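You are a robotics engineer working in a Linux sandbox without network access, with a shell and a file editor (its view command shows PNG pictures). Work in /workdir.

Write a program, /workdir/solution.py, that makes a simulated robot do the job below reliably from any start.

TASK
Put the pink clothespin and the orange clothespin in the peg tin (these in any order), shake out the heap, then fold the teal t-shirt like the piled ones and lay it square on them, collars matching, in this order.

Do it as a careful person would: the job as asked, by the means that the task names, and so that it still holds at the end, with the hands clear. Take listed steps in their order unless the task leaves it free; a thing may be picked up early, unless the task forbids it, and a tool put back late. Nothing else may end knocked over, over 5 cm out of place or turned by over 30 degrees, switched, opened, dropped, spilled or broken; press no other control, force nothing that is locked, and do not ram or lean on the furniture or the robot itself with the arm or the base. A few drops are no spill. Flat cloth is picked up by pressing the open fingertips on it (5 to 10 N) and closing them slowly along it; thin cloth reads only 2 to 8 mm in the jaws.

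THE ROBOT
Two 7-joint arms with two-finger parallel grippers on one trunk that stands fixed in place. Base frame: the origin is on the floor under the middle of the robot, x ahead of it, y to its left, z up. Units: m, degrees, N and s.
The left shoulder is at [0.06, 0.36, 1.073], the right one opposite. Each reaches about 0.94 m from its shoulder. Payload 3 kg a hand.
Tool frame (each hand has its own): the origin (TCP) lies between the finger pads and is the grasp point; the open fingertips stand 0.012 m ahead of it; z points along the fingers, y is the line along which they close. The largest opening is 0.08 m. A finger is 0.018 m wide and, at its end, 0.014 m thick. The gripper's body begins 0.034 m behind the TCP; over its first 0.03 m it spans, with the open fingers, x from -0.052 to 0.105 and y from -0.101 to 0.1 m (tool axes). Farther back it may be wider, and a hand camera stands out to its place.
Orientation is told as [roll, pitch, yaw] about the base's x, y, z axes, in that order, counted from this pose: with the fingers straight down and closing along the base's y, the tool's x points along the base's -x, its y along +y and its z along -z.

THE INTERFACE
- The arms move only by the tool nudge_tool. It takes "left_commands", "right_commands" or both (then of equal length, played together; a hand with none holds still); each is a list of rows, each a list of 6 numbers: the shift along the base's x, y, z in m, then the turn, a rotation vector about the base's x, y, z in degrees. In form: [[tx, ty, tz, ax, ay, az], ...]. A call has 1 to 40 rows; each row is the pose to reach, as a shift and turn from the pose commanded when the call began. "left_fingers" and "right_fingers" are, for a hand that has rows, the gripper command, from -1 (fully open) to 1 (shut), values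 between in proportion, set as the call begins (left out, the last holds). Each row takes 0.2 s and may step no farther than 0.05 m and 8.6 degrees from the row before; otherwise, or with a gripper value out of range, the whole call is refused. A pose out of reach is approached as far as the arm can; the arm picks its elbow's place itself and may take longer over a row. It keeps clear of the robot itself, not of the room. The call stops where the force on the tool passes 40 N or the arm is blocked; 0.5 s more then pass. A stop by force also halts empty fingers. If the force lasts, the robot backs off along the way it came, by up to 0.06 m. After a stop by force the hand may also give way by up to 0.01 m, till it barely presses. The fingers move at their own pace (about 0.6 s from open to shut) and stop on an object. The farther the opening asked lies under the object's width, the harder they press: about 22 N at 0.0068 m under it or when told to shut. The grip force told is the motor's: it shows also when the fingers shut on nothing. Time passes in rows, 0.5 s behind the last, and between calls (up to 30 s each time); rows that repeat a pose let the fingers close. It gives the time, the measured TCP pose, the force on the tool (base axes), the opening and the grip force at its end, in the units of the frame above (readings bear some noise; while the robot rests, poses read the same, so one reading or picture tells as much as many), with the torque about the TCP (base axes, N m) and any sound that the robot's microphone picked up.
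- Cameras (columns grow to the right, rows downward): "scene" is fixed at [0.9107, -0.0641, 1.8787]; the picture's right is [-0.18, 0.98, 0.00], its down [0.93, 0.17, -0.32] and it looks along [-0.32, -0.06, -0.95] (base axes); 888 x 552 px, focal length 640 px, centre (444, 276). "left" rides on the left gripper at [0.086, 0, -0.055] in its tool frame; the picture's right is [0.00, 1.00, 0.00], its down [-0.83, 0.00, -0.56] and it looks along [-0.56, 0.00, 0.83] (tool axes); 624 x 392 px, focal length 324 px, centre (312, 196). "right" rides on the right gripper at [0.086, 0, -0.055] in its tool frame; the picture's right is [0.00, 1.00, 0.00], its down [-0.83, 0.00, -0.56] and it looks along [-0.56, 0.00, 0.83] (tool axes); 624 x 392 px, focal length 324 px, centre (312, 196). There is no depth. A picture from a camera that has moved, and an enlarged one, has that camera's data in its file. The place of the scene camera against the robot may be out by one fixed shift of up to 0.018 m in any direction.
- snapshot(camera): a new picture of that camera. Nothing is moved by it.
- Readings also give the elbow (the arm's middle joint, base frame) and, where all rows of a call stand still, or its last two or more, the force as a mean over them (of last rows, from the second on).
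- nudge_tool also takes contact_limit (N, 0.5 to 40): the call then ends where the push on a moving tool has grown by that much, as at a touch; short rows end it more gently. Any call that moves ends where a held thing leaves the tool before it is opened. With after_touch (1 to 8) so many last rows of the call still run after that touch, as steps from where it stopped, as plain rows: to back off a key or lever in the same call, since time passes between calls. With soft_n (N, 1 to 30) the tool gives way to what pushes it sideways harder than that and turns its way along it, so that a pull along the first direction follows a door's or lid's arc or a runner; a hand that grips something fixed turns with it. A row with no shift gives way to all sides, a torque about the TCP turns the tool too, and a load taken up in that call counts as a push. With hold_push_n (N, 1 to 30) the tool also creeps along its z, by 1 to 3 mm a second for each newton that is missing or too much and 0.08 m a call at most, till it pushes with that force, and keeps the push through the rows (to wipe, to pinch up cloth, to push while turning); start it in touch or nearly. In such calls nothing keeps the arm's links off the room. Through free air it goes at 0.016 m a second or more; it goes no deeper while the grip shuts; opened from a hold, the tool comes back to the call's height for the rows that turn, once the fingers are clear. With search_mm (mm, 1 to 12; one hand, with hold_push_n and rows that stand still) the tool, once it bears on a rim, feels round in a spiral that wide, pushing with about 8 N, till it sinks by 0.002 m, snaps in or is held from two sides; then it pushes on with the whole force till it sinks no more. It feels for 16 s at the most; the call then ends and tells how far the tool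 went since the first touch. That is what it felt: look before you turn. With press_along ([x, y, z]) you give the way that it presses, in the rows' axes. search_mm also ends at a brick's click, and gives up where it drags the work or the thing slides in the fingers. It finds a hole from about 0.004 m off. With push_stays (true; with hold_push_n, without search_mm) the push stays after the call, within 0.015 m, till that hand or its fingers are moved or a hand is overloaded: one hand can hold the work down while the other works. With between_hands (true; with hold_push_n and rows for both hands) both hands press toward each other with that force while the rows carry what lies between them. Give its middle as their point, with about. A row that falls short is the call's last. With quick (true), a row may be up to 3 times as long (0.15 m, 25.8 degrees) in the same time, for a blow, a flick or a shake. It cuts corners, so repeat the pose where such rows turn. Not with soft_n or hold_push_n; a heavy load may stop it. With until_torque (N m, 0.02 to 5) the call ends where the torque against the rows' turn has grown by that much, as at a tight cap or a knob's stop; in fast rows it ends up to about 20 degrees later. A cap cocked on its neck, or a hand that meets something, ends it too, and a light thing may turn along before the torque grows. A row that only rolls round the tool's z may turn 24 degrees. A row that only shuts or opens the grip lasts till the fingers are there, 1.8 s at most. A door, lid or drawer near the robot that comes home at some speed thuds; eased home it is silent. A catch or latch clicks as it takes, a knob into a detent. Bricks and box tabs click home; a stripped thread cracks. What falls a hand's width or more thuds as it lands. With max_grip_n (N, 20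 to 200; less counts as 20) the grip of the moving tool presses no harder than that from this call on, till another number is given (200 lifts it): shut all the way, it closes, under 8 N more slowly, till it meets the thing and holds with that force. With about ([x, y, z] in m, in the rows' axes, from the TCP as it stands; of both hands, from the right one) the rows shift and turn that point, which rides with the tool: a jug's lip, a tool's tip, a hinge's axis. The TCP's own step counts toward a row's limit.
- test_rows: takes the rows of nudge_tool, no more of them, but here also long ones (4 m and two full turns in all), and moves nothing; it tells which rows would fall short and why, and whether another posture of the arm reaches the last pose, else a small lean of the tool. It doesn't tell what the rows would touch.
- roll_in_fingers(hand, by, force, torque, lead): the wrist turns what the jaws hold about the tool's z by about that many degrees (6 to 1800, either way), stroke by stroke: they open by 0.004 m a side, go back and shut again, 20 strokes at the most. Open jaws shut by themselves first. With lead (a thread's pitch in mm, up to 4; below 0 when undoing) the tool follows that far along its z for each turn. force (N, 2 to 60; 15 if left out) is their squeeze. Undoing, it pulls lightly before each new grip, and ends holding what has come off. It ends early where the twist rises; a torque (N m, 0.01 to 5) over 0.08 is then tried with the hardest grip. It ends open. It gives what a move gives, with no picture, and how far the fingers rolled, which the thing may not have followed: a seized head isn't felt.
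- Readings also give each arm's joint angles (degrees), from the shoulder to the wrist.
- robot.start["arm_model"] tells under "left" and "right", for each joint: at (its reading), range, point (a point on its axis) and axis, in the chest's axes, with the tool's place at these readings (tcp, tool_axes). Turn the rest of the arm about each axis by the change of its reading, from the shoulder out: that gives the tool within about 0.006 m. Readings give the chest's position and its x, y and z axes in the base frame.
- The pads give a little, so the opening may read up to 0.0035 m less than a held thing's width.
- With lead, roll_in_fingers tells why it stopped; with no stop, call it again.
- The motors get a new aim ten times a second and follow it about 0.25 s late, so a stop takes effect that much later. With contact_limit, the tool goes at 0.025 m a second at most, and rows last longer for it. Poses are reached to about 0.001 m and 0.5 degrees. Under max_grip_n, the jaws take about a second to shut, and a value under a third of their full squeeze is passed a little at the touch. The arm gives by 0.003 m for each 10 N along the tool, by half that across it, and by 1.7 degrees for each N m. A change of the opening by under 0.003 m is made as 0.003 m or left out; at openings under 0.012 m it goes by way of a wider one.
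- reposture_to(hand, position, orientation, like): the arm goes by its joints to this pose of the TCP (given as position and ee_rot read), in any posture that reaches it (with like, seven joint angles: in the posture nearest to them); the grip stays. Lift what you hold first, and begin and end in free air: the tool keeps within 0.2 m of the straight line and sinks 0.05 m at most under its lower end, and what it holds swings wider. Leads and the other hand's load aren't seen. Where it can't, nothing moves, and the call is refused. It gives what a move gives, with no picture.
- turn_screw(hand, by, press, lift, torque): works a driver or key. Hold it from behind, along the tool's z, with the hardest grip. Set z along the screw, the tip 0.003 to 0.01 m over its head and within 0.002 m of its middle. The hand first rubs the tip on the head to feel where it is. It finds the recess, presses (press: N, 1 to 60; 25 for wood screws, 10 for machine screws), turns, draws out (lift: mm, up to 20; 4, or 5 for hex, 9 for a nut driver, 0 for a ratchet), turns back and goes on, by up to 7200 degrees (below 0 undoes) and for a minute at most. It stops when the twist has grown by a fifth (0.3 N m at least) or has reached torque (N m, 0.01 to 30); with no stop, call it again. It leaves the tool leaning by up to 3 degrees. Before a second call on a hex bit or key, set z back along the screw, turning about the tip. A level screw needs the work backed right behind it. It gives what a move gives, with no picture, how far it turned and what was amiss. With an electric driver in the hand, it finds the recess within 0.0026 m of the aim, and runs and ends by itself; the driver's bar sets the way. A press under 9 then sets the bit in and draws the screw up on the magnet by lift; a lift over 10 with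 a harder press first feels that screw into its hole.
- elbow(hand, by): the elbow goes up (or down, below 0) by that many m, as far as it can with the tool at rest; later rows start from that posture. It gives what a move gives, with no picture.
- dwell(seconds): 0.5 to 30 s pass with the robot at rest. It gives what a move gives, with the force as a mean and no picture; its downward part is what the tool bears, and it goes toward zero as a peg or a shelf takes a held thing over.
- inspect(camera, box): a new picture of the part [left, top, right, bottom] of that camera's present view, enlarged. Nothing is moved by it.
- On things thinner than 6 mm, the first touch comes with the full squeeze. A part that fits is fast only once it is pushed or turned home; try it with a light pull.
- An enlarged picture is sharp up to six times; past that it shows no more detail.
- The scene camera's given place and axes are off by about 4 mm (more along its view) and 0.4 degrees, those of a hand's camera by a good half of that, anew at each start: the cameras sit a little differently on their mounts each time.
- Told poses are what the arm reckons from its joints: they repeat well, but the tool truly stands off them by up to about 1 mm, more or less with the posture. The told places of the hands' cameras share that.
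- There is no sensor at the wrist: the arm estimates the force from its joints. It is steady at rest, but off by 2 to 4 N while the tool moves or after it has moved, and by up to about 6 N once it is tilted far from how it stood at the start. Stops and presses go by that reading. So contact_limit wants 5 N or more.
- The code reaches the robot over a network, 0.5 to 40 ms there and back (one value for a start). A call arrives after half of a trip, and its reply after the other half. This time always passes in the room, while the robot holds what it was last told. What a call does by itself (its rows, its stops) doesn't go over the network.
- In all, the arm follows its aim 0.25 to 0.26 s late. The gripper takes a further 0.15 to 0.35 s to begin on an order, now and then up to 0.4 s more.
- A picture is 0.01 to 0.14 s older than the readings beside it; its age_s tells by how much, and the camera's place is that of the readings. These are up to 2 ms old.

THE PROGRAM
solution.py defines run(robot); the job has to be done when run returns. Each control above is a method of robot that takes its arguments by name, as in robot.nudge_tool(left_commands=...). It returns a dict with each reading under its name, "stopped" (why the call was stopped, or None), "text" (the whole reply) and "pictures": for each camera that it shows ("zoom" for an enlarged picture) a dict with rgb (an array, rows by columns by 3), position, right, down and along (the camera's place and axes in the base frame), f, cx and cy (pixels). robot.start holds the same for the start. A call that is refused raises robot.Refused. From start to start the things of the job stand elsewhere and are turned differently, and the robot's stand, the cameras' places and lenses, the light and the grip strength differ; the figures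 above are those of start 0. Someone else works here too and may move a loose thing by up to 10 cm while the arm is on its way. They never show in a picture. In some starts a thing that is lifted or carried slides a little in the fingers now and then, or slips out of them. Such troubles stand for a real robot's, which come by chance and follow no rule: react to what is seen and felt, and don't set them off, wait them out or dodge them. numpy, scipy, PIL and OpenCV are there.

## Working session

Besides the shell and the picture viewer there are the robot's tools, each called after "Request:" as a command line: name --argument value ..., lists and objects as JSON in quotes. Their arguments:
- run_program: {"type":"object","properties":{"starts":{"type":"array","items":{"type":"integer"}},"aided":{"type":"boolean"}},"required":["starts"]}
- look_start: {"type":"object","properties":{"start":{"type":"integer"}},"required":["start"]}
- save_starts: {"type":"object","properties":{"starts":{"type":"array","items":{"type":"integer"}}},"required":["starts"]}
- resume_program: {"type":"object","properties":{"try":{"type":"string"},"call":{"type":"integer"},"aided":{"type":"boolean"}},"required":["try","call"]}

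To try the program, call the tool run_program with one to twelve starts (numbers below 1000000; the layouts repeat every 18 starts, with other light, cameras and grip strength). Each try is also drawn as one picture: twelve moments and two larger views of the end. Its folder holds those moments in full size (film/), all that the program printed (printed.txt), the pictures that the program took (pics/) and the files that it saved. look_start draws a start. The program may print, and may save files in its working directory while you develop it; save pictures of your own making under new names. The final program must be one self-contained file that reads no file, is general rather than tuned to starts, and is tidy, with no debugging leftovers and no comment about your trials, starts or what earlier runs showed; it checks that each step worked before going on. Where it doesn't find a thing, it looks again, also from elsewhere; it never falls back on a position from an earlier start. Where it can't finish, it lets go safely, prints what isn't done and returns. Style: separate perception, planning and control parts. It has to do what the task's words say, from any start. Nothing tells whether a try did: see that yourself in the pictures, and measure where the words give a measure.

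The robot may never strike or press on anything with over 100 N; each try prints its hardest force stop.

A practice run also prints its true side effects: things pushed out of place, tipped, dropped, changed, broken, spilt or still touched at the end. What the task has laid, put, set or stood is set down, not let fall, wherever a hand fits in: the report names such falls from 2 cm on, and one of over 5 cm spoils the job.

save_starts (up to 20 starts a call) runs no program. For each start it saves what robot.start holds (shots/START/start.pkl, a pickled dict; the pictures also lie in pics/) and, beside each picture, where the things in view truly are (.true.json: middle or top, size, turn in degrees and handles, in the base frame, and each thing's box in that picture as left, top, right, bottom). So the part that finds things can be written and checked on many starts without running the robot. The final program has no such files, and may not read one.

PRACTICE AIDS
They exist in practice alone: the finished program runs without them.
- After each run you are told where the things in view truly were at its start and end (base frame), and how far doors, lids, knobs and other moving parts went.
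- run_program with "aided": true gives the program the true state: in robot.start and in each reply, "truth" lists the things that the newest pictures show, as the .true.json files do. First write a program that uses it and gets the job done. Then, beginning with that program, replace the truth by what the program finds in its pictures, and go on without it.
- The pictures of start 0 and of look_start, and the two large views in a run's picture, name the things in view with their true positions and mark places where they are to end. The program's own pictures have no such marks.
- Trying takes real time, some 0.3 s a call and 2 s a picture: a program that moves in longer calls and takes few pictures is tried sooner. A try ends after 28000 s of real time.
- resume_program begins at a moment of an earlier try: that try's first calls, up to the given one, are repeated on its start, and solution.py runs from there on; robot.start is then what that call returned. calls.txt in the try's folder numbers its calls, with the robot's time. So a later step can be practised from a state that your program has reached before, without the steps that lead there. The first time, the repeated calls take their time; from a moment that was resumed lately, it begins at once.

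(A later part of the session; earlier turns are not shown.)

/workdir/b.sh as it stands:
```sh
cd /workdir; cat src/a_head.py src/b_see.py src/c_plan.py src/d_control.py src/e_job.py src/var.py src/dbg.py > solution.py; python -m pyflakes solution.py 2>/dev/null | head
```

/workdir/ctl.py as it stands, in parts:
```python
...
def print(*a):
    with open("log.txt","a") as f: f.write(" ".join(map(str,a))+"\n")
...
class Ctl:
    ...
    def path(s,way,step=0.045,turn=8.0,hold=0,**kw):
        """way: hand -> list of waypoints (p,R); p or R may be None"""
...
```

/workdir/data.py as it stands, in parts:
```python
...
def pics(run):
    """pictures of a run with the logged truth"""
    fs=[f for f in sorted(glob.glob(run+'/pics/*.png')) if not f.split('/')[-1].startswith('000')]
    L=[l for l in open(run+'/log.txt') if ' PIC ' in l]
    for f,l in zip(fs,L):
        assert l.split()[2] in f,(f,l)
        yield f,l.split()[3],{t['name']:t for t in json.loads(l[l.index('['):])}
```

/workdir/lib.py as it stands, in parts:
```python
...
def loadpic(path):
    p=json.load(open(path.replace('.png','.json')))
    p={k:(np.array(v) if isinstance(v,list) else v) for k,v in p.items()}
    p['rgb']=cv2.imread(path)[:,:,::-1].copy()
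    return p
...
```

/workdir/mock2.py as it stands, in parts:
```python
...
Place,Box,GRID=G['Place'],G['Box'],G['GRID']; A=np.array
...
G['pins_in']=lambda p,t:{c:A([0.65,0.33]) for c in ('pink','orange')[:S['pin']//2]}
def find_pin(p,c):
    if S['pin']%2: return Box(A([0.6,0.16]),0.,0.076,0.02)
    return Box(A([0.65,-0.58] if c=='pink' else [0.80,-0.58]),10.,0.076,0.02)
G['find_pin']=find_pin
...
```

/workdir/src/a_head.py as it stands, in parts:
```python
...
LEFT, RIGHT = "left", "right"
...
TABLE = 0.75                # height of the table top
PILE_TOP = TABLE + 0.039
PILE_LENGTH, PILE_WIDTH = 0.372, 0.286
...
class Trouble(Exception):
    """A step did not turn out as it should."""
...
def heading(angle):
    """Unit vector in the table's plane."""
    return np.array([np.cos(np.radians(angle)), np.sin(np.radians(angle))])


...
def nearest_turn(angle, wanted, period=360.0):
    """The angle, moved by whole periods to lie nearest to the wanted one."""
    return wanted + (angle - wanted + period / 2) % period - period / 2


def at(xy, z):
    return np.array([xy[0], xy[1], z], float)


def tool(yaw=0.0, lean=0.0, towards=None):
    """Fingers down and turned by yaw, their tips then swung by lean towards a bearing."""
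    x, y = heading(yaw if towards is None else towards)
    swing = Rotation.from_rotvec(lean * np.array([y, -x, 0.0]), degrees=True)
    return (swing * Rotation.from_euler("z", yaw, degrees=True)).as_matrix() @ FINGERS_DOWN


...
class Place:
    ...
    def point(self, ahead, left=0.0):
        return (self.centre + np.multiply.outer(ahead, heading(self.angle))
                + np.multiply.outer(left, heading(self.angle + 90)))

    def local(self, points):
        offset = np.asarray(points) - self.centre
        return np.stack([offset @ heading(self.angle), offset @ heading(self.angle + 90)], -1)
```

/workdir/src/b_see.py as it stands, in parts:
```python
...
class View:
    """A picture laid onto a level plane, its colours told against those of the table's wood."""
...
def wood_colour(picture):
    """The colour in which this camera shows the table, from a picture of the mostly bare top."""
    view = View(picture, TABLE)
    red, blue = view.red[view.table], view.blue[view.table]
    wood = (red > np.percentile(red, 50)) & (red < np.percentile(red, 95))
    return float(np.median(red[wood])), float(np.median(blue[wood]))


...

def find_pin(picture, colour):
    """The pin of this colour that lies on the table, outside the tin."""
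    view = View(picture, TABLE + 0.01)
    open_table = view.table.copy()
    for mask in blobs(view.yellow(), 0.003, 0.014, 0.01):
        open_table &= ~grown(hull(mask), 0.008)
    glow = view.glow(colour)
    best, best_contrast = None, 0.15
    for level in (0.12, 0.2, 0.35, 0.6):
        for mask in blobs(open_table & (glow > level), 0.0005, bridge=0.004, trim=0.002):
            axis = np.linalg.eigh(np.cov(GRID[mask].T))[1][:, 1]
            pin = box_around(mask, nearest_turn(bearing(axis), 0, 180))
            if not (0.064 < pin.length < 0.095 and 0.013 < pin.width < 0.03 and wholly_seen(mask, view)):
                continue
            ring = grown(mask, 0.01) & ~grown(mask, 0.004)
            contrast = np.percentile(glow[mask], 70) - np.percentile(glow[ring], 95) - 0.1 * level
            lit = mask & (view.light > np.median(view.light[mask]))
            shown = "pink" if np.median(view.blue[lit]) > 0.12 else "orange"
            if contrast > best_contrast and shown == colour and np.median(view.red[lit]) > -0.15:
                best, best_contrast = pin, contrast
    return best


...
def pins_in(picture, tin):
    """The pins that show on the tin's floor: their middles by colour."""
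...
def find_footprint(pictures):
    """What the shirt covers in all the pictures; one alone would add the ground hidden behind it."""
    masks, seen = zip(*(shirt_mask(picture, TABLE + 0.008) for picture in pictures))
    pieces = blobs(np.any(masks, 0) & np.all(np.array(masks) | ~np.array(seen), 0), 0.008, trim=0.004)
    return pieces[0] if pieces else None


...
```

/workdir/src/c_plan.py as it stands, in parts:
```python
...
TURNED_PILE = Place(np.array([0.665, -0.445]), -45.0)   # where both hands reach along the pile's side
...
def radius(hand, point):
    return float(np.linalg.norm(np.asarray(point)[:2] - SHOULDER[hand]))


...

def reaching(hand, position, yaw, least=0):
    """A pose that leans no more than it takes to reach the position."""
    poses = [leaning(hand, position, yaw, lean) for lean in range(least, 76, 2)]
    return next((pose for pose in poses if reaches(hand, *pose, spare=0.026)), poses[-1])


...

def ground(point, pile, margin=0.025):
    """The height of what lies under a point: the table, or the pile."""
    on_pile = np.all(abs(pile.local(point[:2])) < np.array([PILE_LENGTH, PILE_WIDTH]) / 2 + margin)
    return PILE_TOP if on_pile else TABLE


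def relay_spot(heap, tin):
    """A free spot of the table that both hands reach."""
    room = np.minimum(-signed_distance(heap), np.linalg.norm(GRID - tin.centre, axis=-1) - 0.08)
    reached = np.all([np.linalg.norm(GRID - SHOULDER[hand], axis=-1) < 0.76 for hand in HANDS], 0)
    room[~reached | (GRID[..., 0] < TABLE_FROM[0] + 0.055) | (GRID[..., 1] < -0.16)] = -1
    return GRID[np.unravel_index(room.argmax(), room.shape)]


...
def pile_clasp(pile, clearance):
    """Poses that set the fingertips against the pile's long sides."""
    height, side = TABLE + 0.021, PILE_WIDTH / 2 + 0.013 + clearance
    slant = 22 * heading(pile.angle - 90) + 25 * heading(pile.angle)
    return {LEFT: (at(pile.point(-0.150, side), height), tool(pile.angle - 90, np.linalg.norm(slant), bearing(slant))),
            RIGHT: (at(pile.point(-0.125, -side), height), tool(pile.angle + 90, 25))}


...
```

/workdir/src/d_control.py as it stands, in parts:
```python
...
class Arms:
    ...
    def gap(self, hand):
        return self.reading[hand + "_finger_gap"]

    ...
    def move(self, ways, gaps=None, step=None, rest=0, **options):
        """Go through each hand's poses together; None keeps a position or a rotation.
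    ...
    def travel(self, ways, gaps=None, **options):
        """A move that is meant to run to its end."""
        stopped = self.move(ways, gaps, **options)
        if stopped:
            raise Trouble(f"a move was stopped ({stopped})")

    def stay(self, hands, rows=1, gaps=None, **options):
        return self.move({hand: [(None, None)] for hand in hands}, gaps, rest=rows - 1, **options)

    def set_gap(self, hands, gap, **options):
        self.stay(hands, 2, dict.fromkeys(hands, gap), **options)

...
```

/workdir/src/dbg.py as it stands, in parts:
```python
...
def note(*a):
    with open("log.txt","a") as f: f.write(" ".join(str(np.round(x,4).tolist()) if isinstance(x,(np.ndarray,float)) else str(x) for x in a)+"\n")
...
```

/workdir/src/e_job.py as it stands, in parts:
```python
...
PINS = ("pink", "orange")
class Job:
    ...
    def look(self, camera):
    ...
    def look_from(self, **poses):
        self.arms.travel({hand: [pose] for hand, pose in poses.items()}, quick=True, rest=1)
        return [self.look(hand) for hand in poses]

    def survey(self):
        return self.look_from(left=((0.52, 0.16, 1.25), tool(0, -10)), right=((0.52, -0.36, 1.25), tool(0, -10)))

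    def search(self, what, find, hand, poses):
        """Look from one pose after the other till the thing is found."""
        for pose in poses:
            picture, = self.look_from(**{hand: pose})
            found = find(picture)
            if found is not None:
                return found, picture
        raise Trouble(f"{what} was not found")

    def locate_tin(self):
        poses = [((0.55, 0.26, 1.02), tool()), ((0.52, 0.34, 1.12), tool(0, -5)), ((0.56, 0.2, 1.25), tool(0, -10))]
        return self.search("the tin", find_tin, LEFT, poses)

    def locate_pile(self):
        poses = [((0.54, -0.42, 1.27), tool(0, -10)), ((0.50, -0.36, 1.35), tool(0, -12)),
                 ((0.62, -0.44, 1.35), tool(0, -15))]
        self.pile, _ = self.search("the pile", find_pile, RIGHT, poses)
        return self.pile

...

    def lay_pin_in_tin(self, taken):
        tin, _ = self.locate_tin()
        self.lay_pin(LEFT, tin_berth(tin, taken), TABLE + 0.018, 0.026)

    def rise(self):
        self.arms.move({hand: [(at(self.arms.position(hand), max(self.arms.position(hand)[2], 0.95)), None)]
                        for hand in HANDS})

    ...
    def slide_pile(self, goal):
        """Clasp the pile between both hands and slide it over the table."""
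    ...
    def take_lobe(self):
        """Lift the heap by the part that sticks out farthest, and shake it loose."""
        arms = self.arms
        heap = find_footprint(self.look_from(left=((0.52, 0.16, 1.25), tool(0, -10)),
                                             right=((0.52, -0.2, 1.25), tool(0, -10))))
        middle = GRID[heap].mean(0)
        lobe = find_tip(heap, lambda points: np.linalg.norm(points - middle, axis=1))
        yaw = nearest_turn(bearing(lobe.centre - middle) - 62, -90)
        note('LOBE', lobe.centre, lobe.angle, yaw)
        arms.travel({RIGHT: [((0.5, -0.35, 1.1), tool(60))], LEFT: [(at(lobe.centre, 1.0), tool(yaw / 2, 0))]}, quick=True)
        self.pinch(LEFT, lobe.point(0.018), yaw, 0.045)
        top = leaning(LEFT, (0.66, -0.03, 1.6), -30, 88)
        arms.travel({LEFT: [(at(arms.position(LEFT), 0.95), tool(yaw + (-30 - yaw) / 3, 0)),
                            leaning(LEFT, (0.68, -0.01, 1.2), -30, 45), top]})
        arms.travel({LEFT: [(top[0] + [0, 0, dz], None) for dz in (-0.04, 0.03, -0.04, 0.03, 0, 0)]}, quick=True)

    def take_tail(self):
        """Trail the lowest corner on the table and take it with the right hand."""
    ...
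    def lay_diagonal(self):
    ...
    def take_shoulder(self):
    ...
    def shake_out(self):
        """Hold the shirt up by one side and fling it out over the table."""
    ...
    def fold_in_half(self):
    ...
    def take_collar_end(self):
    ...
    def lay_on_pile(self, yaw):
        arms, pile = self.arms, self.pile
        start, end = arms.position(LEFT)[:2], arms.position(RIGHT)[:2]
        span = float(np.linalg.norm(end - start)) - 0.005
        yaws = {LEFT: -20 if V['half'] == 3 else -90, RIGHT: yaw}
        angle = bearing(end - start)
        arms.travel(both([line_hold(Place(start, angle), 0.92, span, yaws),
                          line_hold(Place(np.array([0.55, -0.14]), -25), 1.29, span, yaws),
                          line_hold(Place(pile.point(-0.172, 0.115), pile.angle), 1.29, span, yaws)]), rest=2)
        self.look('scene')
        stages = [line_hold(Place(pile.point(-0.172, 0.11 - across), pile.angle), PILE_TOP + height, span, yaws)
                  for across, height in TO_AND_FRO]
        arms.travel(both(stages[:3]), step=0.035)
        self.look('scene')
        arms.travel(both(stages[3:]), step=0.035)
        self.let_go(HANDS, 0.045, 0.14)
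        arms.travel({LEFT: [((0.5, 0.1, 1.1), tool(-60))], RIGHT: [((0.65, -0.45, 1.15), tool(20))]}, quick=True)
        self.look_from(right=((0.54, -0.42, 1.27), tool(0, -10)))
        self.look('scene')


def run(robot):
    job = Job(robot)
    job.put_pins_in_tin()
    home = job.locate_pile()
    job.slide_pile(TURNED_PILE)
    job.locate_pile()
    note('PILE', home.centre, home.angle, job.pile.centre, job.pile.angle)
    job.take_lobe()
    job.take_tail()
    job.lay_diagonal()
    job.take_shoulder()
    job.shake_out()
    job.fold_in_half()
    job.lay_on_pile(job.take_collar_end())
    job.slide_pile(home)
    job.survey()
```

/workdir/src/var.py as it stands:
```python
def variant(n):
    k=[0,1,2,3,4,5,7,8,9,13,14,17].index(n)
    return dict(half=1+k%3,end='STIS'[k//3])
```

View /workdir/runs/018_start1/film.png

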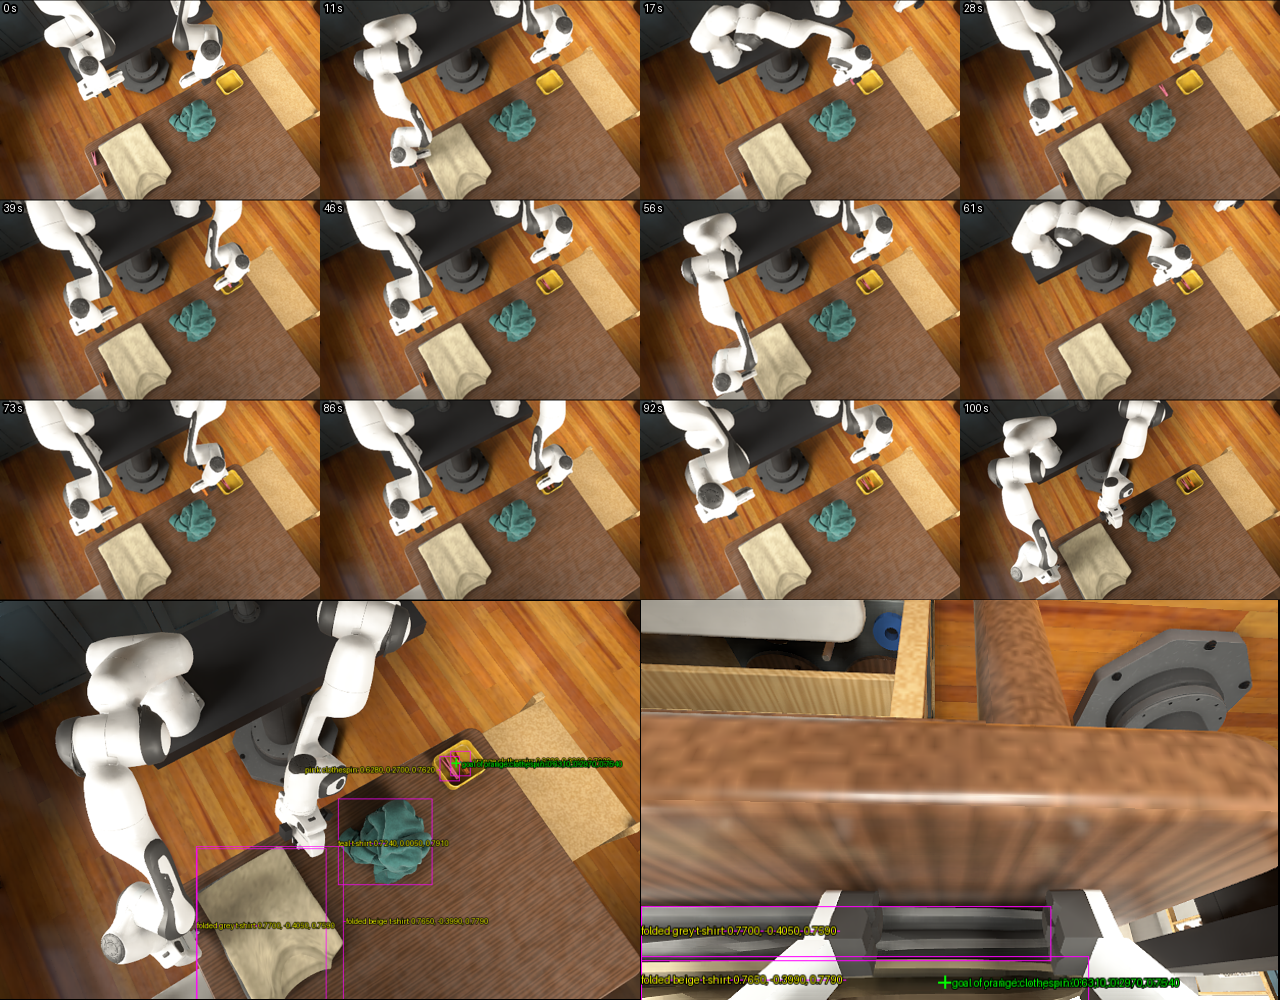

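```bash
cd /workdir && python - <<'E'
s=open('src/b_see.py').read()
s=s.replace('''def find_pin(picture, colour):
    """The pin of this colour that lies on the table, outside the tin."""
    view = View(picture, TABLE + 0.01)''','''def find_pin(picture, colour, height):
    """The pin of this colour, if it lies outside the tin on a top of this height."""
    view = View(picture, height + 0.01)''')
open('src/b_see.py','w').write(s)
s=open('src/c_plan.py').read()
s=s.replace('''def reaching(hand, position, yaw, least=0):''','''def reaching(hand, position, yaw, least=0, spare=0.026):''').replace("spare=0.026)), poses","spare)), poses")
a=s.index('def ground'); b=s.index('def relay_spot')
s=s[:a]+'''def off_pile(point, pile):
    """The shortest step from the pile to a point beside it."""
    half = np.array([PILE_LENGTH, PILE_WIDTH]) / 2
    return point - pile.point(*np.clip(pile.local(point), -half, half))


def ground(point, pile, margin=0.025):
    """The height of what lies under a point: the table, or the pile."""
    return PILE_TOP if np.linalg.norm(off_pile(point, pile)) <= margin else TABLE


def room_for_fingers(pin, pile):
    """The shift that a pin beside the pile needs for a finger to fit in between, or None."""
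    room = min(np.linalg.norm(off_pile(pin.point(0, side * 0.028), pile)) for side in (1, -1))
    away = off_pile(pin.centre, pile)
    if room > 0.009 or np.linalg.norm(away) < 0.001:
        return None
    return away * (0.046 / np.linalg.norm(away) - 1)


'''+s[b:]
s=s.replace("22 * heading(pile.angle - 90) + 25 * heading(pile.angle)","15 * heading(pile.angle - 90) + 14 * heading(pile.angle)").replace("pile.point(-0.150, side)","pile.point(-0.158, side)").replace("tool(pile.angle + 90, 25)","tool(pile.angle + 90, 18)")
open('src/c_plan.py','w').write(s)
s=open('src/e_job.py').read()
a=s.index('    def survey'); b=s.index('    def search')
s=s[:a]+s[b:]
a=s.index('    def locate_pile'); b=s.index('    def lay_pin_in_tin')
s=s[:a]+'''    def locate_pile(self, about):
        x, y = about
        poses = [((x - back, y + aside, z), tool(0, -4))
                 for back, aside, z in ((0.2, 0, 1.27), (0.24, 0.05, 1.35), (0.17, -0.05, 1.3))]
        self.pile, _ = self.search("the pile", find_pile, RIGHT, poses)
        return self.pile

    def locate_heap(self):
        heap = find_footprint(self.look_from(left=((0.52, 0.16, 1.25), tool(0, -6)),
                                             right=((0.52, -0.24, 1.25), tool(0, -6))))
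        if heap is None:
            raise Trouble("the shirt was not found")
        return heap

    def pin_in_view(self, picture, colour):
        """The pin, be it on the table or on the pile."""
        for height in (TABLE, PILE_TOP):
            pin = find_pin(picture, colour, height)
            if pin is not None and ground(pin.centre, self.pile, 0.001) == height:
                return pin
        return None

    def locate_pin(self, colour):
        sights = [(RIGHT, ((0.62, -0.55, 1.0), tool())), (RIGHT, ((0.72, -0.50, 1.05), tool())),
                  (RIGHT, ((0.52, -0.30, 1.12), tool(0, -5))), (LEFT, ((0.52, 0.1, 1.1), tool(0, -5))),
                  (LEFT, ((0.68, 0.25, 1.1), tool()))]
        for hand, pose in sights:
            pin = self.pin_in_view(self.look_from(**{hand: pose})[0], colour)
            if pin is not None:
                return pin
        raise Trouble(f"the {colour} pin was not found")

    # The pins

    def put_pins_in_tin(self, heap):
        tin, picture = self.locate_tin()
        for _ in range(10):
            inside = pins_in(picture, tin)
            missing = [colour for colour in PINS if colour not in inside]
            if not missing:
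                return
            try:
                pin = self.pin_in_view(picture, missing[0]) or self.locate_pin(missing[0])
                if radius(LEFT, pin.centre) > 0.78:
                    self.pass_pin_over(missing[0], pin, relay_spot(heap, tin))
                else:
                    self.pick_pin(LEFT, missing[0], pin)
                    self.lay_pin_in_tin(inside.values())
            except Trouble as trouble:
                print(f"Trying again: {trouble}")
                self.rise()
                self.arms.travel({RIGHT: [((0.55, -0.45, 1.05), tool())]}, quick=True)
            tin, picture = self.locate_tin()
        raise Trouble("the pins are not both in the tin")

    def pin_grip(self, hand, pin, back=0.0):
        """The pose that takes a pin by its middle, drawn back along the fingers."""
        spot = at(pin.centre, ground(pin.centre, self.pile, 0.001) + 0.015)
        _, rotation = reaching(hand, spot, nearest_turn(pin.angle, 0, 180), spare=0.01)
        return spot - back * rotation[:, 2], rotation

    def pick_pin(self, hand, colour, pin):
        arms = self.arms
        for _ in range(4):
            arms.travel({hand: [self.pin_grip(hand, pin, 0.105)]}, {hand: 0.028}, rest=1)
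            expected, pin = pin, self.pin_in_view(self.look(hand), colour)
            if pin is None:
                raise Trouble(f"the {colour} pin is no longer where it was")
            shift = room_for_fingers(pin, self.pile)
            if shift is not None:
                self.draw_pin_aside(hand, pin, shift)
                pin.centre = pin.centre + shift
            elif np.linalg.norm(pin.centre - expected.centre) < 0.02:
                break
        arms.travel({hand: [self.pin_grip(hand, pin, 0.04)]})
        arms.move({hand: [self.pin_grip(hand, pin)]}, contact_limit=8)
        arms.set_gap([hand], 0, max_grip_n=20)
        if not 0.008 < arms.gap(hand) < 0.024:
            arms.set_gap([hand], 0.028)
            raise Trouble(f"the {colour} pin was missed")
        arms.travel({hand: [(at(arms.position(hand), PILE_TOP + 0.045), None)]})

    def draw_pin_aside(self, hand, pin, shift):
        """Press on the pin with the shut fingertips and slide it."""
        arms = self.arms
        position, rotation = self.pin_grip(hand, pin, 0.024)
        arms.travel({hand: [(position + at(shift / 3, 0.03), rotation)]}, {hand: 0}, rest=1)
        arms.travel({hand: [(position + at(shift / 3, 0), rotation)]})
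        arms.stay([hand], 4, hold_push_n=6)
        arms.move({hand: [(arms.aim[hand][0] + at(shift, 0), None)]}, step=0.005, hold_push_n=6)
        arms.travel({hand: [(arms.aim[hand][0] + [0, 0, 0.05], None)]})

    def lay_pin(self, hand, place, height, gap):
        arms = self.arms
        arms.travel({hand: [(at(place.centre, PILE_TOP + 0.045), tool(place.angle)),
                            (at(place.centre, height + 0.035), None)]})
        arms.move({hand: [(at(place.centre, height), None)]}, contact_limit=6)
        arms.set_gap([hand], gap)
        arms.travel({hand: [(at(place.centre, TABLE + 0.14), None)]})

    def pass_pin_over(self, colour, pin, spot):
        """The right hand lays the pin where the left one reaches it, carrying it low and round the heap."""
        arms = self.arms
        self.pick_pin(RIGHT, colour, pin)
        arms.travel({RIGHT: [((spot[0] + 0.01, -0.22, PILE_TOP + 0.045), tool())], LEFT: [((0.45, 0.55, 1.1), tool())]})
        self.lay_pin(RIGHT, Place(spot, 0.0), TABLE + 0.014, 0.032)
        arms.travel({RIGHT: [(at(spot, 1.0), None), ((0.55, -0.45, 1.05), tool())]}, quick=True)

'''+s[b:]
s=s.replace('''        tin, _ = self.locate_tin()
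        self.lay_pin(LEFT, tin_berth''','''        tin, _ = self.search("the tin", find_tin, LEFT, [((0.58, 0.24, 0.93), tool()), ((0.55, 0.26, 1.05), tool())])
        self.lay_pin(LEFT, tin_berth''')
s=s.replace('''        heap = find_footprint(self.look_from(left=((0.52, 0.16, 1.25), tool(0, -10)),
                                             right=((0.52, -0.2, 1.25), tool(0, -10))))
''','''        heap = self.locate_heap()
''')
s=s.replace('''        self.look_from(right=((0.54, -0.42, 1.27), tool(0, -10)))''','''        self.look_from(right=((0.48, -0.44, 1.25), tool(0, -4)))''')
a=s.index('def run(robot)')
s=s[:a]+'''def run(robot):
    job = Job(robot)
    heap = job.locate_heap()
    home = job.locate_pile((0.76, -0.38))
    job.put_pins_in_tin(heap)
    job.slide_pile(TURNED_PILE)
    job.locate_pile(TURNED_PILE.centre)
    note('PILE', home.centre, home.angle, job.pile.centre, job.pile.angle)
    job.take_lobe()
    job.take_tail()
    job.lay_diagonal()
    job.take_shoulder()
    job.shake_out()
    job.fold_in_half()
    job.lay_on_pile(job.take_collar_end())
    job.slide_pile(home)
    job.look_from(left=((0.52, 0.1, 1.25), tool(0, -6)), right=((0.56, -0.38, 1.25), tool(0, -4)))
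'''
open('src/e_job.py','w').write(s)
s=open('mock2.py').read()
s=s.replace("def find_pin(p,c):","def find_pin(p,c,h):").replace("[0.80,-0.58]","[0.86,-0.55]")
open('mock2.py','w').write(s)
E
sh b.sh; for n in 0 9; do python mock2.py $n; done; cat > tmp/q7.py <<'E'
import sys,time; sys.path.insert(0,'.')
from data import *
exec(open('src/a_head.py').read()+open('src/b_see.py').read())
for run,col,H in (('runs/018_start9','orange',PILE_TOP),):
    D=list(pics(run)); W={}
    for f,w,T in D:
        p=loadpic(f); p['last_row']=280; c=f.split('_')[-1]; p['wood']=W.setdefault(c,wood_colour(p))
        if c=='right.png': print(f,find_pin(p,col,H),T.get(col+' clothespin',{}).get('centre'))
E
python tmp/q7.py | tail -6
```

```text
{'half': 1, 'end': 'S'}
  repost left [ 30.  -1.   0. 146. -15.  18.  29.] (np.float64(0.574), np.int64(2), np.int64(4))
  repost right [   2.   62.   24.   58.  -37.   48. -142.] (np.float64(0.364), np.int64(4), np.int64(1))
   clearance pinch:737 fold_in_half:843 (np.float64(0.185), np.int64(2), np.int64(1))
   clearance pinch:740 fold_in_half:843 (np.float64(0.175), np.int64(2), np.int64(1))
   clearance pinch:743 fold_in_half:843 (np.float64(0.175), np.int64(2), np.int64(1))
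   clearance fold_in_half:853 run:918 (np.float64(0.183), np.int64(2), np.int64(1))
time 219.7 {'put_pins_in_tin': 2, 'slide_pile': 81, 'take_lobe': 92, 'take_tail': 109, 'lay_diagonal': 117, 'take_shoulder': 128, 'shake_out': 134, 'fold_in_half': 144, 'take_collar_end': 185, 'lay_on_pile': 194}
{'half': 3, 'end': 'I'}
call 105 look_from:584 fold_in_half:823 left short 0.000 dq 46 [ 0.5  -0.02  1.27] [ 71.   7. -33.  82.   4.  92.  38.]
  repost left [ 30.  -1.   0. 146. -15.  18.  29.] (np.float64(0.574), np.int64(2), np.int64(4))
  repost right [   2.   62.   24.   58.  -37.   48. -142.] (np.float64(0.364), np.int64(4), np.int64(1))
   clearance pinch:737 fold_in_half:843 (np.float64(0.185), np.int64(2), np.int64(1))
   clearance pinch:740 fold_in_half:843 (np.float64(0.175), np.int64(2), np.int64(1))
   clearance pinch:743 fold_in_half:843 (np.float64(0.175), np.int64(2), np.int64(1))
   clearance fold_in_half:853 run:918 (np.float64(0.183), np.int64(2), np.int64(1))
call 115 fold_in_half:855 run:918 left short 0.000 dq 27 [ 0.915 -0.031  1.16 ] [ 22.  71.   7.  27. -11.   9. -81.]
time 211.80000000000004 {'put_pins_in_tin': 2, 'slide_pile': 81, 'take_lobe': 92, 'take_tail': 109, 'lay_diagonal': 117, 'take_shoulder': 128, 'shake_out': 134, 'fold_in_half': 144, 'take_collar_end': 176, 'lay_on_pile': 185}
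runs/018_start9/pics/101_right.png Box(centre=array([ 0.67903392, -0.26903155]), angle=3.310172033751485, length=np.float64(0.0795298460189158), width=np.float64(0.022994475071177883)) [0.679, -0.268, 0.797]
runs/018_start9/pics/103_right.png Box(centre=array([ 0.68103299, -0.26895377]), angle=4.174817275574014, length=np.float64(0.07907021744910911), width=np.float64(0.019593168141956194)) [0.679, -0.268, 0.797]
runs/018_start9/pics/109_right.png None [0.679, -0.268, 0.797]
runs/018_start9/pics/111_right.png None [0.679, -0.268, 0.797]
runs/018_start9/pics/114_right.png Box(centre=array([ 0.67905497, -0.26903714]), angle=2.8347959721618565, length=np.float64(0.08339906561259619), width=np.float64(0.026229987117091878)) [0.679, -0.268, 0.797]
runs/018_start9/pics/116_right.png Box(centre=array([ 0.6810108 , -0.26903707]), angle=4.315699237152984, length=np.float64(0.07903197409961278), width=np.float64(0.019911283944672436)) [0.679, -0.268, 0.797]
```

```bash
cd /workdir && sed -i 's/((0.58, 0.24, 0.93), tool()), ((0.55, 0.26, 1.05), tool())/((0.62, 0.27, 0.98), tool()), ((0.58, 0.26, 1.1), tool())/' src/e_job.py && sh b.sh
```

```text
(no output)
```

Request:
run_program --starts '[0,1,2,3,4,5,7,8,9,13,14,17]' --aided true

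```text
start 0: the program ran to its end; ended at 132 s after 92 calls; force stops 0; side effects: line pile was pushed out of place; line tee is still touched; picture: runs/019_start0/film.png
truly, at the start (base frame, m): pink clothespin middle [0.677, -0.593, 0.758], turned -98.0 degrees; peg tin inside top [0.658, 0.321, 0.754], turned -101.0 degrees; orange clothespin middle [0.78, -0.57, 0.758], turned -90.0 degrees; teal t-shirt middle [0.724, 0.005, 0.791], its own corners (two of the hem, then the upper outer ends) [[0.629, -0.008, 0.759], [0.732, 0.027, 0.751], [0.638, -0.102, 0.758], [0.649, 0.069, 0.751]], the middle of its top edge [0.83, -0.029, 0.754], 12% lying open; folded beige t-shirt middle [0.765, -0.399, 0.779], turned -87.0 degrees
truly, at the end (base frame, m): pink clothespin middle [0.657, 0.339, 0.762], turned -99.0 degrees; peg tin inside top [0.658, 0.321, 0.754], turned -101.0 degrees; orange clothespin middle [0.653, 0.296, 0.762], turned -101.0 degrees; teal t-shirt middle [0.617, 0.18, 0.988], its own corners (two of the hem, then the upper outer ends) [[0.602, -0.002, 0.773], [0.645, 0.227, 0.854], [0.627, 0.19, 1.423], [0.636, 0.208, 0.761]], the middle of its top edge [0.679, 0.129, 1.066], 9% lying open; folded beige t-shirt middle [0.715, -0.439, 0.779], turned -120.0 degrees; folded grey t-shirt middle [0.712, -0.437, 0.759], turned -122.0 degrees
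{'half': 1, 'end': 'S'}
 return _wrapfunc(a, 'argmax', axis=axis, out=out, **kwds)
    return bound(*args, **kwds)
ValueError: attempt to get argmax of an empty sequence

start 1: the program ran to its end; ended at 143 s after 98 calls; force stops 0; side effects: line pile was pushed out of place; line tee is still touched; picture: runs/019_start1/film.png
truly, at the start (base frame, m): pink clothespin middle [0.633, -0.588, 0.758], turned -103.0 degrees; peg tin inside top [0.631, 0.297, 0.754], turned -87.0 degrees; orange clothespin middle [0.757, -0.592, 0.758], turned -94.0 degrees; teal t-shirt middle [0.724, 0.005, 0.791], its own corners (two of the hem, then the upper outer ends) [[0.629, -0.008, 0.759], [0.732, 0.027, 0.751], [0.638, -0.102, 0.758], [0.649, 0.069, 0.751]], the middle of its top edge [0.83, -0.029, 0.754], 12% lying open; peg tin middle [0.631, 0.297, 0.767], turned -87.0 degrees; folded beige t-shirt middle [0.765, -0.399, 0.779], turned -87.0 degrees
truly, at the end (base frame, m): pink clothespin middle [0.628, 0.274, 0.762], turned -86.0 degrees; peg tin inside top [0.631, 0.297, 0.754], turned -87.0 degrees; orange clothespin middle [0.628, 0.315, 0.762], turned -84.0 degrees; teal t-shirt middle [0.624, 0.183, 0.992], its own corners (two of the hem, then the upper outer ends) [[0.634, -0.002, 0.753], [0.656, 0.227, 0.858], [0.63, 0.188, 1.424], [0.646, 0.193, 0.761]], the middle of its top edge [0.68, 0.134, 1.075], 9% lying open; folded beige t-shirt middle [0.693, -0.443, 0.779], turned -124.0 degrees; folded grey t-shirt middle [0.693, -0.442, 0.759], turned -125.0 degrees
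{'half': 2, 'end': 'S'}
 return _wrapfunc(a, 'argmax', axis=axis, out=out, **kwds)
    return bound(*args, **kwds)
ValueError: attempt to get argmax of an empty sequence

start 2: the program ran to its end; ended at 135 s after 98 calls; force stops 0; side effects: line pile was pushed out of place; line tee is still touched; picture: runs/019_start2/film.png
truly, at the start (base frame, m): pink clothespin middle [0.65, -0.58, 0.758], turned -80.0 degrees; peg tin inside top [0.659, 0.321, 0.754], turned -98.0 degrees; orange clothespin middle [0.763, -0.578, 0.758], turned -90.0 degrees; teal t-shirt middle [0.736, -0.025, 0.791], its own corners (two of the hem, then the upper outer ends) [[0.831, -0.012, 0.759], [0.728, -0.047, 0.751], [0.822, 0.082, 0.758], [0.811, -0.089, 0.751]], the middle of its top edge [0.63, 0.009, 0.754], 12% lying open; peg tin middle [0.659, 0.321, 0.767], turned -98.0 degrees
truly, at the end (base frame, m): pink clothespin middle [0.658, 0.344, 0.762], turned -99.0 degrees; peg tin inside top [0.659, 0.321, 0.754], turned -98.0 degrees; orange clothespin middle [0.656, 0.302, 0.762], turned -99.0 degrees; teal t-shirt middle [0.625, 0.182, 0.993], its own corners (two of the hem, then the upper outer ends) [[0.597, -0.014, 0.769], [0.667, 0.228, 0.852], [0.63, 0.187, 1.424], [0.658, 0.215, 0.76]], the middle of its top edge [0.663, 0.125, 1.078], 10% lying open; folded beige t-shirt middle [0.682, -0.446, 0.779], turned -128.0 degrees; folded grey t-shirt middle [0.688, -0.438, 0.759], turned -125.0 degrees
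{'half': 3, 'end': 'S'}
 return _wrapfunc(a, 'argmax', axis=axis, out=out, **kwds)
    return bound(*args, **kwds)
ValueError: attempt to get argmax of an empty sequence

start 3: the program ran to its end; ended at 139 s after 98 calls; force stops 0; side effects: line pile was pushed out of place; line tee is still touched; picture: runs/019_start3/film.png
truly, at the start (base frame, m): pink clothespin middle [0.632, -0.586, 0.758], turned -86.0 degrees; peg tin inside top [0.659, 0.318, 0.754], turned -68.0 degrees; orange clothespin middle [0.747, -0.575, 0.758], turned -91.0 degrees; teal t-shirt middle [0.724, 0.005, 0.791], its own corners (two of the hem, then the upper outer ends) [[0.629, -0.008, 0.759], [0.732, 0.027, 0.751], [0.638, -0.102, 0.758], [0.649, 0.069, 0.751]], the middle of its top edge [0.83, -0.029, 0.754], 12% lying open; folded beige t-shirt middle [0.765, -0.399, 0.779], turned -87.0 degrees; folded grey t-shirt middle [0.77, -0.405, 0.759], turned -90.0 degrees; peg tin middle [0.659, 0.318, 0.767], turned -68.0 degrees
truly, at the end (base frame, m): pink clothespin middle [0.662, 0.299, 0.762], turned -69.0 degrees; peg tin inside top [0.659, 0.318, 0.754], turned -68.0 degrees; orange clothespin middle [0.65, 0.34, 0.762], turned -70.0 degrees; teal t-shirt middle [0.631, 0.187, 0.991], its own corners (two of the hem, then the upper outer ends) [[0.643, 0.007, 0.752], [0.667, 0.237, 0.859], [0.621, 0.197, 1.42], [0.67, 0.206, 0.761]], the middle of its top edge [0.666, 0.138, 1.069], 9% lying open; folded beige t-shirt middle [0.674, -0.439, 0.779], turned -129.0 degrees; folded grey t-shirt middle [0.668, -0.435, 0.759], turned -130.0 degrees
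{'half': 1, 'end': 'T'}
 return _wrapfunc(a, 'argmax', axis=axis, out=out, **kwds)
    return bound(*args, **kwds)
ValueError: attempt to get argmax of an empty sequence

start 4: the program ran to its end; ended at 123 s after 96 calls; force stops 0; side effects: line pile was pushed out of place; line tee is still touched; picture: runs/019_start4/film.png
truly, at the start (base frame, m): pink clothespin middle [0.643, -0.592, 0.758], turned -82.0 degrees; peg tin inside top [0.682, 0.314, 0.754], turned -106.0 degrees; orange clothespin middle [0.74, -0.591, 0.758], turned -93.0 degrees; teal t-shirt middle [0.736, -0.025, 0.791], its own corners (two of the hem, then the upper outer ends) [[0.831, -0.012, 0.759], [0.728, -0.047, 0.751], [0.822, 0.082, 0.758], [0.811, -0.089, 0.751]], the middle of its top edge [0.63, 0.009, 0.754], 12% lying open; folded beige t-shirt middle [0.76, -0.366, 0.779], turned -88.0 degrees; folded grey t-shirt middle [0.766, -0.373, 0.759], turned -91.0 degrees
truly, at the end (base frame, m): pink clothespin middle [0.683, 0.332, 0.762], turned -102.0 degrees; peg tin inside top [0.682, 0.314, 0.754], turned -106.0 degrees; orange clothespin middle [0.675, 0.289, 0.762], turned -103.0 degrees; teal t-shirt middle [0.627, 0.185, 1.002], its own corners (two of the hem, then the upper outer ends) [[0.617, 0.002, 0.761], [0.684, 0.224, 0.865], [0.629, 0.186, 1.432], [0.69, 0.195, 0.77]], the middle of its top edge [0.628, 0.128, 1.088], 9% lying open; folded beige t-shirt middle [0.69, -0.44, 0.779], turned -124.0 degrees; folded grey t-shirt middle [0.685, -0.43, 0.759], turned -125.0 degrees
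{'half': 2, 'end': 'T'}
 return _wrapfunc(a, 'argmax', axis=axis, out=out, **kwds)
    return bound(*args, **kwds)
ValueError: attempt to get argmax of an empty sequence

start 5: the program ran to its end; ended at 137 s after 110 calls; force stops 0; side effects: line pile was pushed out of place; line tee is still touched; picture: runs/019_start5/film.png
truly, at the start (base frame, m): pink clothespin middle [0.664, -0.587, 0.758], turned -85.0 degrees; peg tin inside top [0.679, 0.298, 0.754], turned -84.0 degrees; orange clothespin middle [0.772, -0.595, 0.758], turned -84.0 degrees; teal t-shirt middle [0.736, -0.025, 0.791], its own corners (two of the hem, then the upper outer ends) [[0.831, -0.012, 0.759], [0.728, -0.047, 0.751], [0.822, 0.082, 0.758], [0.811, -0.089, 0.751]], the middle of its top edge [0.63, 0.009, 0.754], 12% lying open; folded beige t-shirt middle [0.765, -0.399, 0.779], turned -87.0 degrees; folded grey t-shirt middle [0.77, -0.405, 0.759], turned -90.0 degrees; peg tin middle [0.679, 0.298, 0.767], turned -84.0 degrees
truly, at the end (base frame, m): pink clothespin middle [0.676, 0.277, 0.762], turned -85.0 degrees; peg tin inside top [0.679, 0.298, 0.754], turned -84.0 degrees; orange clothespin middle [0.676, 0.318, 0.762], turned -85.0 degrees; teal t-shirt middle [0.625, 0.175, 1.01], its own corners (two of the hem, then the upper outer ends) [[0.623, -0.015, 0.765], [0.65, 0.196, 0.886], [0.623, 0.186, 1.425], [0.684, 0.189, 0.771]], the middle of its top edge [0.607, 0.106, 1.092], 9% lying open; folded beige t-shirt middle [0.682, -0.447, 0.779], turned -128.0 degrees; folded grey t-shirt middle [0.679, -0.443, 0.759], turned -129.0 degrees
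{'half': 3, 'end': 'T'}
 return _wrapfunc(a, 'argmax', axis=axis, out=out, **kwds)
    return bound(*args, **kwds)
ValueError: attempt to get argmax of an empty sequence

start 7: the program ran to its end; ended at 125 s after 85 calls; force stops 0; side effects: line pile was pushed out of place; line tee is still touched; picture: runs/019_start7/film.png
truly, at the start (base frame, m): pink clothespin middle [0.642, -0.59, 0.758], turned -80.0 degrees; peg tin inside top [0.639, 0.294, 0.754], turned -74.0 degrees; orange clothespin middle [0.75, -0.579, 0.758], turned -81.0 degrees; teal t-shirt middle [0.724, 0.005, 0.791], its own corners (two of the hem, then the upper outer ends) [[0.629, -0.008, 0.759], [0.732, 0.027, 0.751], [0.638, -0.102, 0.758], [0.649, 0.069, 0.751]], the middle of its top edge [0.83, -0.029, 0.754], 12% lying open; folded beige t-shirt middle [0.762, -0.393, 0.779], turned -88.0 degrees; folded grey t-shirt middle [0.769, -0.4, 0.759], turned -91.0 degrees
truly, at the end (base frame, m): pink clothespin middle [0.639, 0.274, 0.762], turned -75.0 degrees; peg tin inside top [0.639, 0.294, 0.754], turned -74.0 degrees; orange clothespin middle [0.63, 0.316, 0.762], turned -74.0 degrees; teal t-shirt middle [0.615, 0.18, 0.98], its own corners (two of the hem, then the upper outer ends) [[0.642, -0.016, 0.752], [0.66, 0.236, 0.848], [0.628, 0.189, 1.414], [0.623, 0.165, 0.751]], the middle of its top edge [0.679, 0.152, 1.048], 10% lying open; folded beige t-shirt middle [0.714, -0.439, 0.779], turned -120.0 degrees; folded grey t-shirt middle [0.712, -0.437, 0.759], turned -123.0 degrees
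{'half': 1, 'end': 'I'}
 return _wrapfunc(a, 'argmax', axis=axis, out=out, **kwds)
    return bound(*args, **kwds)
ValueError: attempt to get argmax of an empty sequence

start 8: the program ran to its end; ended at 438 s after 387 calls; force stops 0; side effects: none; picture: runs/019_start8/film.png
truly, at the start (base frame, m): pink clothespin middle [0.657, -0.573, 0.758], turned -93.0 degrees; peg tin inside top [0.678, 0.317, 0.754], turned -120.0 degrees; orange clothespin middle [0.774, -0.589, 0.758], turned -88.0 degrees; teal t-shirt middle [0.736, -0.025, 0.791], its own corners (two of the hem, then the upper outer ends) [[0.831, -0.012, 0.759], [0.728, -0.047, 0.751], [0.822, 0.082, 0.758], [0.811, -0.089, 0.751]], the middle of its top edge [0.63, 0.009, 0.754], 12% lying open; peg tin middle [0.678, 0.317, 0.767], turned -120.0 degrees
truly, at the end (base frame, m): pink clothespin middle [0.659, -0.556, 0.758], turned -95.0 degrees; peg tin inside top [0.678, 0.317, 0.754], turned -120.0 degrees; orange clothespin middle [0.774, -0.589, 0.758], turned -88.0 degrees; teal t-shirt middle [0.736, -0.025, 0.791], its own corners (two of the hem, then the upper outer ends) [[0.831, -0.012, 0.759], [0.728, -0.047, 0.751], [0.822, 0.082, 0.758], [0.811, -0.089, 0.751]], the middle of its top edge [0.63, 0.009, 0.754], 12% lying open; peg tin middle [0.678, 0.317, 0.767], turned -120.0 degrees; folded beige t-shirt middle [0.759, -0.397, 0.779], turned -87.0 degrees; folded grey t-shirt middle [0.764, -0.403, 0.759], turned -90.0 degrees
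{'half': 2, 'end': 'I'}
Trying again: the pink pin was missed
Trying again: the pink pin was missed
Trying again: the pink pin was missed
Trying again: the pink pin was missed
Trying again: the pink pin was missed
Trying again: the pink pin was missed
Trying again: the pink pin was missed
Trying again: the pink pin was missed
Trying again: the pink pin was missed
Trying again: the pink pin was missed
 run
    try: _run(spy)
         ~~~~^^^^^
  File "solution.py", line 909, in run
    job.put_pins_in_tin(heap)
    ~~~~~~~~~~~~~~~~~~~^^^^^^
  File "solution.py", line 653, in put_pins_in_tin
    raise Trouble("the pins are not both in the tin")
<run_path>.Trouble: the pins are not both in the tin

start 9: the program ran to its end; ended at 123 s after 85 calls; force stops 0; side effects: line pile was pushed out of place; line tee is still touched; picture: runs/019_start9/film.png
truly, at the start (base frame, m): pink clothespin middle [0.673, -0.58, 0.758], turned -90.0 degrees; peg tin inside top [0.645, 0.303, 0.754], turned -101.0 degrees; orange clothespin middle [0.775, -0.579, 0.758], turned -86.0 degrees; teal t-shirt middle [0.724, 0.005, 0.791], its own corners (two of the hem, then the upper outer ends) [[0.629, -0.008, 0.759], [0.732, 0.027, 0.751], [0.638, -0.102, 0.758], [0.649, 0.069, 0.751]], the middle of its top edge [0.83, -0.029, 0.754], 12% lying open; folded beige t-shirt middle [0.753, -0.388, 0.779], turned -87.0 degrees; folded grey t-shirt middle [0.758, -0.393, 0.759], turned -90.0 degrees
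truly, at the end (base frame, m): pink clothespin middle [0.645, 0.324, 0.762], turned -100.0 degrees; peg tin inside top [0.645, 0.303, 0.754], turned -101.0 degrees; orange clothespin middle [0.641, 0.282, 0.762], turned -100.0 degrees; teal t-shirt middle [0.625, 0.185, 0.99], its own corners (two of the hem, then the upper outer ends) [[0.632, 0.0, 0.752], [0.679, 0.224, 0.858], [0.625, 0.188, 1.424], [0.655, 0.198, 0.759]], the middle of its top edge [0.653, 0.127, 1.068], 9% lying open; folded beige t-shirt middle [0.672, -0.438, 0.779], turned -131.0 degrees; folded grey t-shirt middle [0.666, -0.432, 0.759], turned -131.0 degrees
{'half': 3, 'end': 'I'}
 return _wrapfunc(a, 'argmax', axis=axis, out=out, **kwds)
    return bound(*args, **kwds)
ValueError: attempt to get argmax of an empty sequence

start 13: the program ran to its end; ended at 132 s after 103 calls; force stops 0; side effects: line pile was pushed out of place; line tee is still touched; picture: runs/019_start13/film.png
truly, at the start (base frame, m): pink clothespin middle [0.658, -0.577, 0.758], turned -90.0 degrees; peg tin inside top [0.657, 0.295, 0.754], turned -120.0 degrees; orange clothespin middle [0.763, -0.59, 0.758], turned -82.0 degrees; teal t-shirt middle [0.736, -0.025, 0.791], its own corners (two of the hem, then the upper outer ends) [[0.831, -0.012, 0.759], [0.728, -0.047, 0.751], [0.822, 0.082, 0.758], [0.811, -0.089, 0.751]], the middle of its top edge [0.63, 0.009, 0.754], 12% lying open; folded beige t-shirt middle [0.765, -0.399, 0.779], turned -87.0 degrees; folded grey t-shirt middle [0.77, -0.405, 0.759], turned -90.0 degrees
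truly, at the end (base frame, m): pink clothespin middle [0.663, 0.313, 0.762], turned -121.0 degrees; peg tin inside top [0.657, 0.295, 0.754], turned -120.0 degrees; orange clothespin middle [0.646, 0.273, 0.762], turned -120.0 degrees; teal t-shirt middle [0.612, 0.192, 1.018], its own corners (two of the hem, then the upper outer ends) [[0.585, -0.001, 0.759], [0.643, 0.231, 0.897], [0.64, 0.183, 1.43], [0.677, 0.19, 0.765]], the middle of its top edge [0.593, 0.145, 1.086], 8% lying open; folded beige t-shirt middle [0.681, -0.443, 0.779], turned -129.0 degrees; folded grey t-shirt middle [0.677, -0.438, 0.759], turned -129.0 degrees
{'half': 1, 'end': 'S'}
 return _wrapfunc(a, 'argmax', axis=axis, out=out, **kwds)
    return bound(*args, **kwds)
ValueError: attempt to get argmax of an empty sequence

start 14: the program ran to its end; ended at 132 s after 96 calls; force stops 0; side effects: line pile was pushed out of place; line tee is still touched; picture: runs/019_start14/film.png
truly, at the start (base frame, m): pink clothespin middle [0.648, -0.595, 0.758], turned -94.0 degrees; peg tin inside top [0.673, 0.291, 0.754], turned -62.0 degrees; orange clothespin middle [0.76, -0.597, 0.758], turned -90.0 degrees; teal t-shirt middle [0.736, -0.025, 0.791], its own corners (two of the hem, then the upper outer ends) [[0.831, -0.012, 0.759], [0.728, -0.047, 0.751], [0.822, 0.082, 0.758], [0.811, -0.089, 0.751]], the middle of its top edge [0.63, 0.009, 0.754], 12% lying open; folded beige t-shirt middle [0.765, -0.399, 0.779], turned -87.0 degrees
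truly, at the end (base frame, m): pink clothespin middle [0.678, 0.267, 0.762], turned -61.0 degrees; peg tin inside top [0.673, 0.291, 0.754], turned -62.0 degrees; orange clothespin middle [0.661, 0.298, 0.762], turned -63.0 degrees; teal t-shirt middle [0.627, 0.181, 0.997], its own corners (two of the hem, then the upper outer ends) [[0.59, -0.015, 0.76], [0.671, 0.213, 0.857], [0.628, 0.189, 1.425], [0.709, 0.189, 0.768]], the middle of its top edge [0.628, 0.129, 1.084], 9% lying open; folded beige t-shirt middle [0.681, -0.445, 0.779], turned -127.0 degrees; folded grey t-shirt middle [0.679, -0.439, 0.759], turned -127.0 degrees
{'half': 2, 'end': 'S'}
 return _wrapfunc(a, 'argmax', axis=axis, out=out, **kwds)
    return bound(*args, **kwds)
ValueError: attempt to get argmax of an empty sequence

start 17: the program ran to its end; ended at 134 s after 103 calls; force stops 0; side effects: line pile was pushed out of place; line tee is still touched; picture: runs/019_start17/film.png
truly, at the start (base frame, m): pink clothespin middle [0.649, -0.581, 0.758], turned -94.0 degrees; peg tin inside top [0.642, 0.323, 0.754], turned -105.0 degrees; orange clothespin middle [0.771, -0.591, 0.758], turned -98.0 degrees; teal t-shirt middle [0.736, -0.025, 0.791], its own corners (two of the hem, then the upper outer ends) [[0.831, -0.012, 0.759], [0.728, -0.047, 0.751], [0.822, 0.082, 0.758], [0.811, -0.089, 0.751]], the middle of its top edge [0.63, 0.009, 0.754], 12% lying open; peg tin middle [0.642, 0.323, 0.767], turned -105.0 degrees
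truly, at the end (base frame, m): pink clothespin middle [0.639, 0.342, 0.762], turned -104.0 degrees; peg tin inside top [0.642, 0.323, 0.754], turned -105.0 degrees; orange clothespin middle [0.633, 0.299, 0.762], turned -103.0 degrees; teal t-shirt middle [0.62, 0.191, 1.011], its own corners (two of the hem, then the upper outer ends) [[0.602, 0.0, 0.752], [0.654, 0.231, 0.889], [0.634, 0.183, 1.424], [0.689, 0.206, 0.767]], the middle of its top edge [0.588, 0.138, 1.085], 9% lying open; folded beige t-shirt middle [0.697, -0.446, 0.779], turned -123.0 degrees; folded grey t-shirt middle [0.698, -0.442, 0.759], turned -124.0 degrees
{'half': 3, 'end': 'S'}
 return _wrapfunc(a, 'argmax', axis=axis, out=out, **kwds)
    return bound(*args, **kwds)
ValueError: attempt to get argmax of an empty sequence
```

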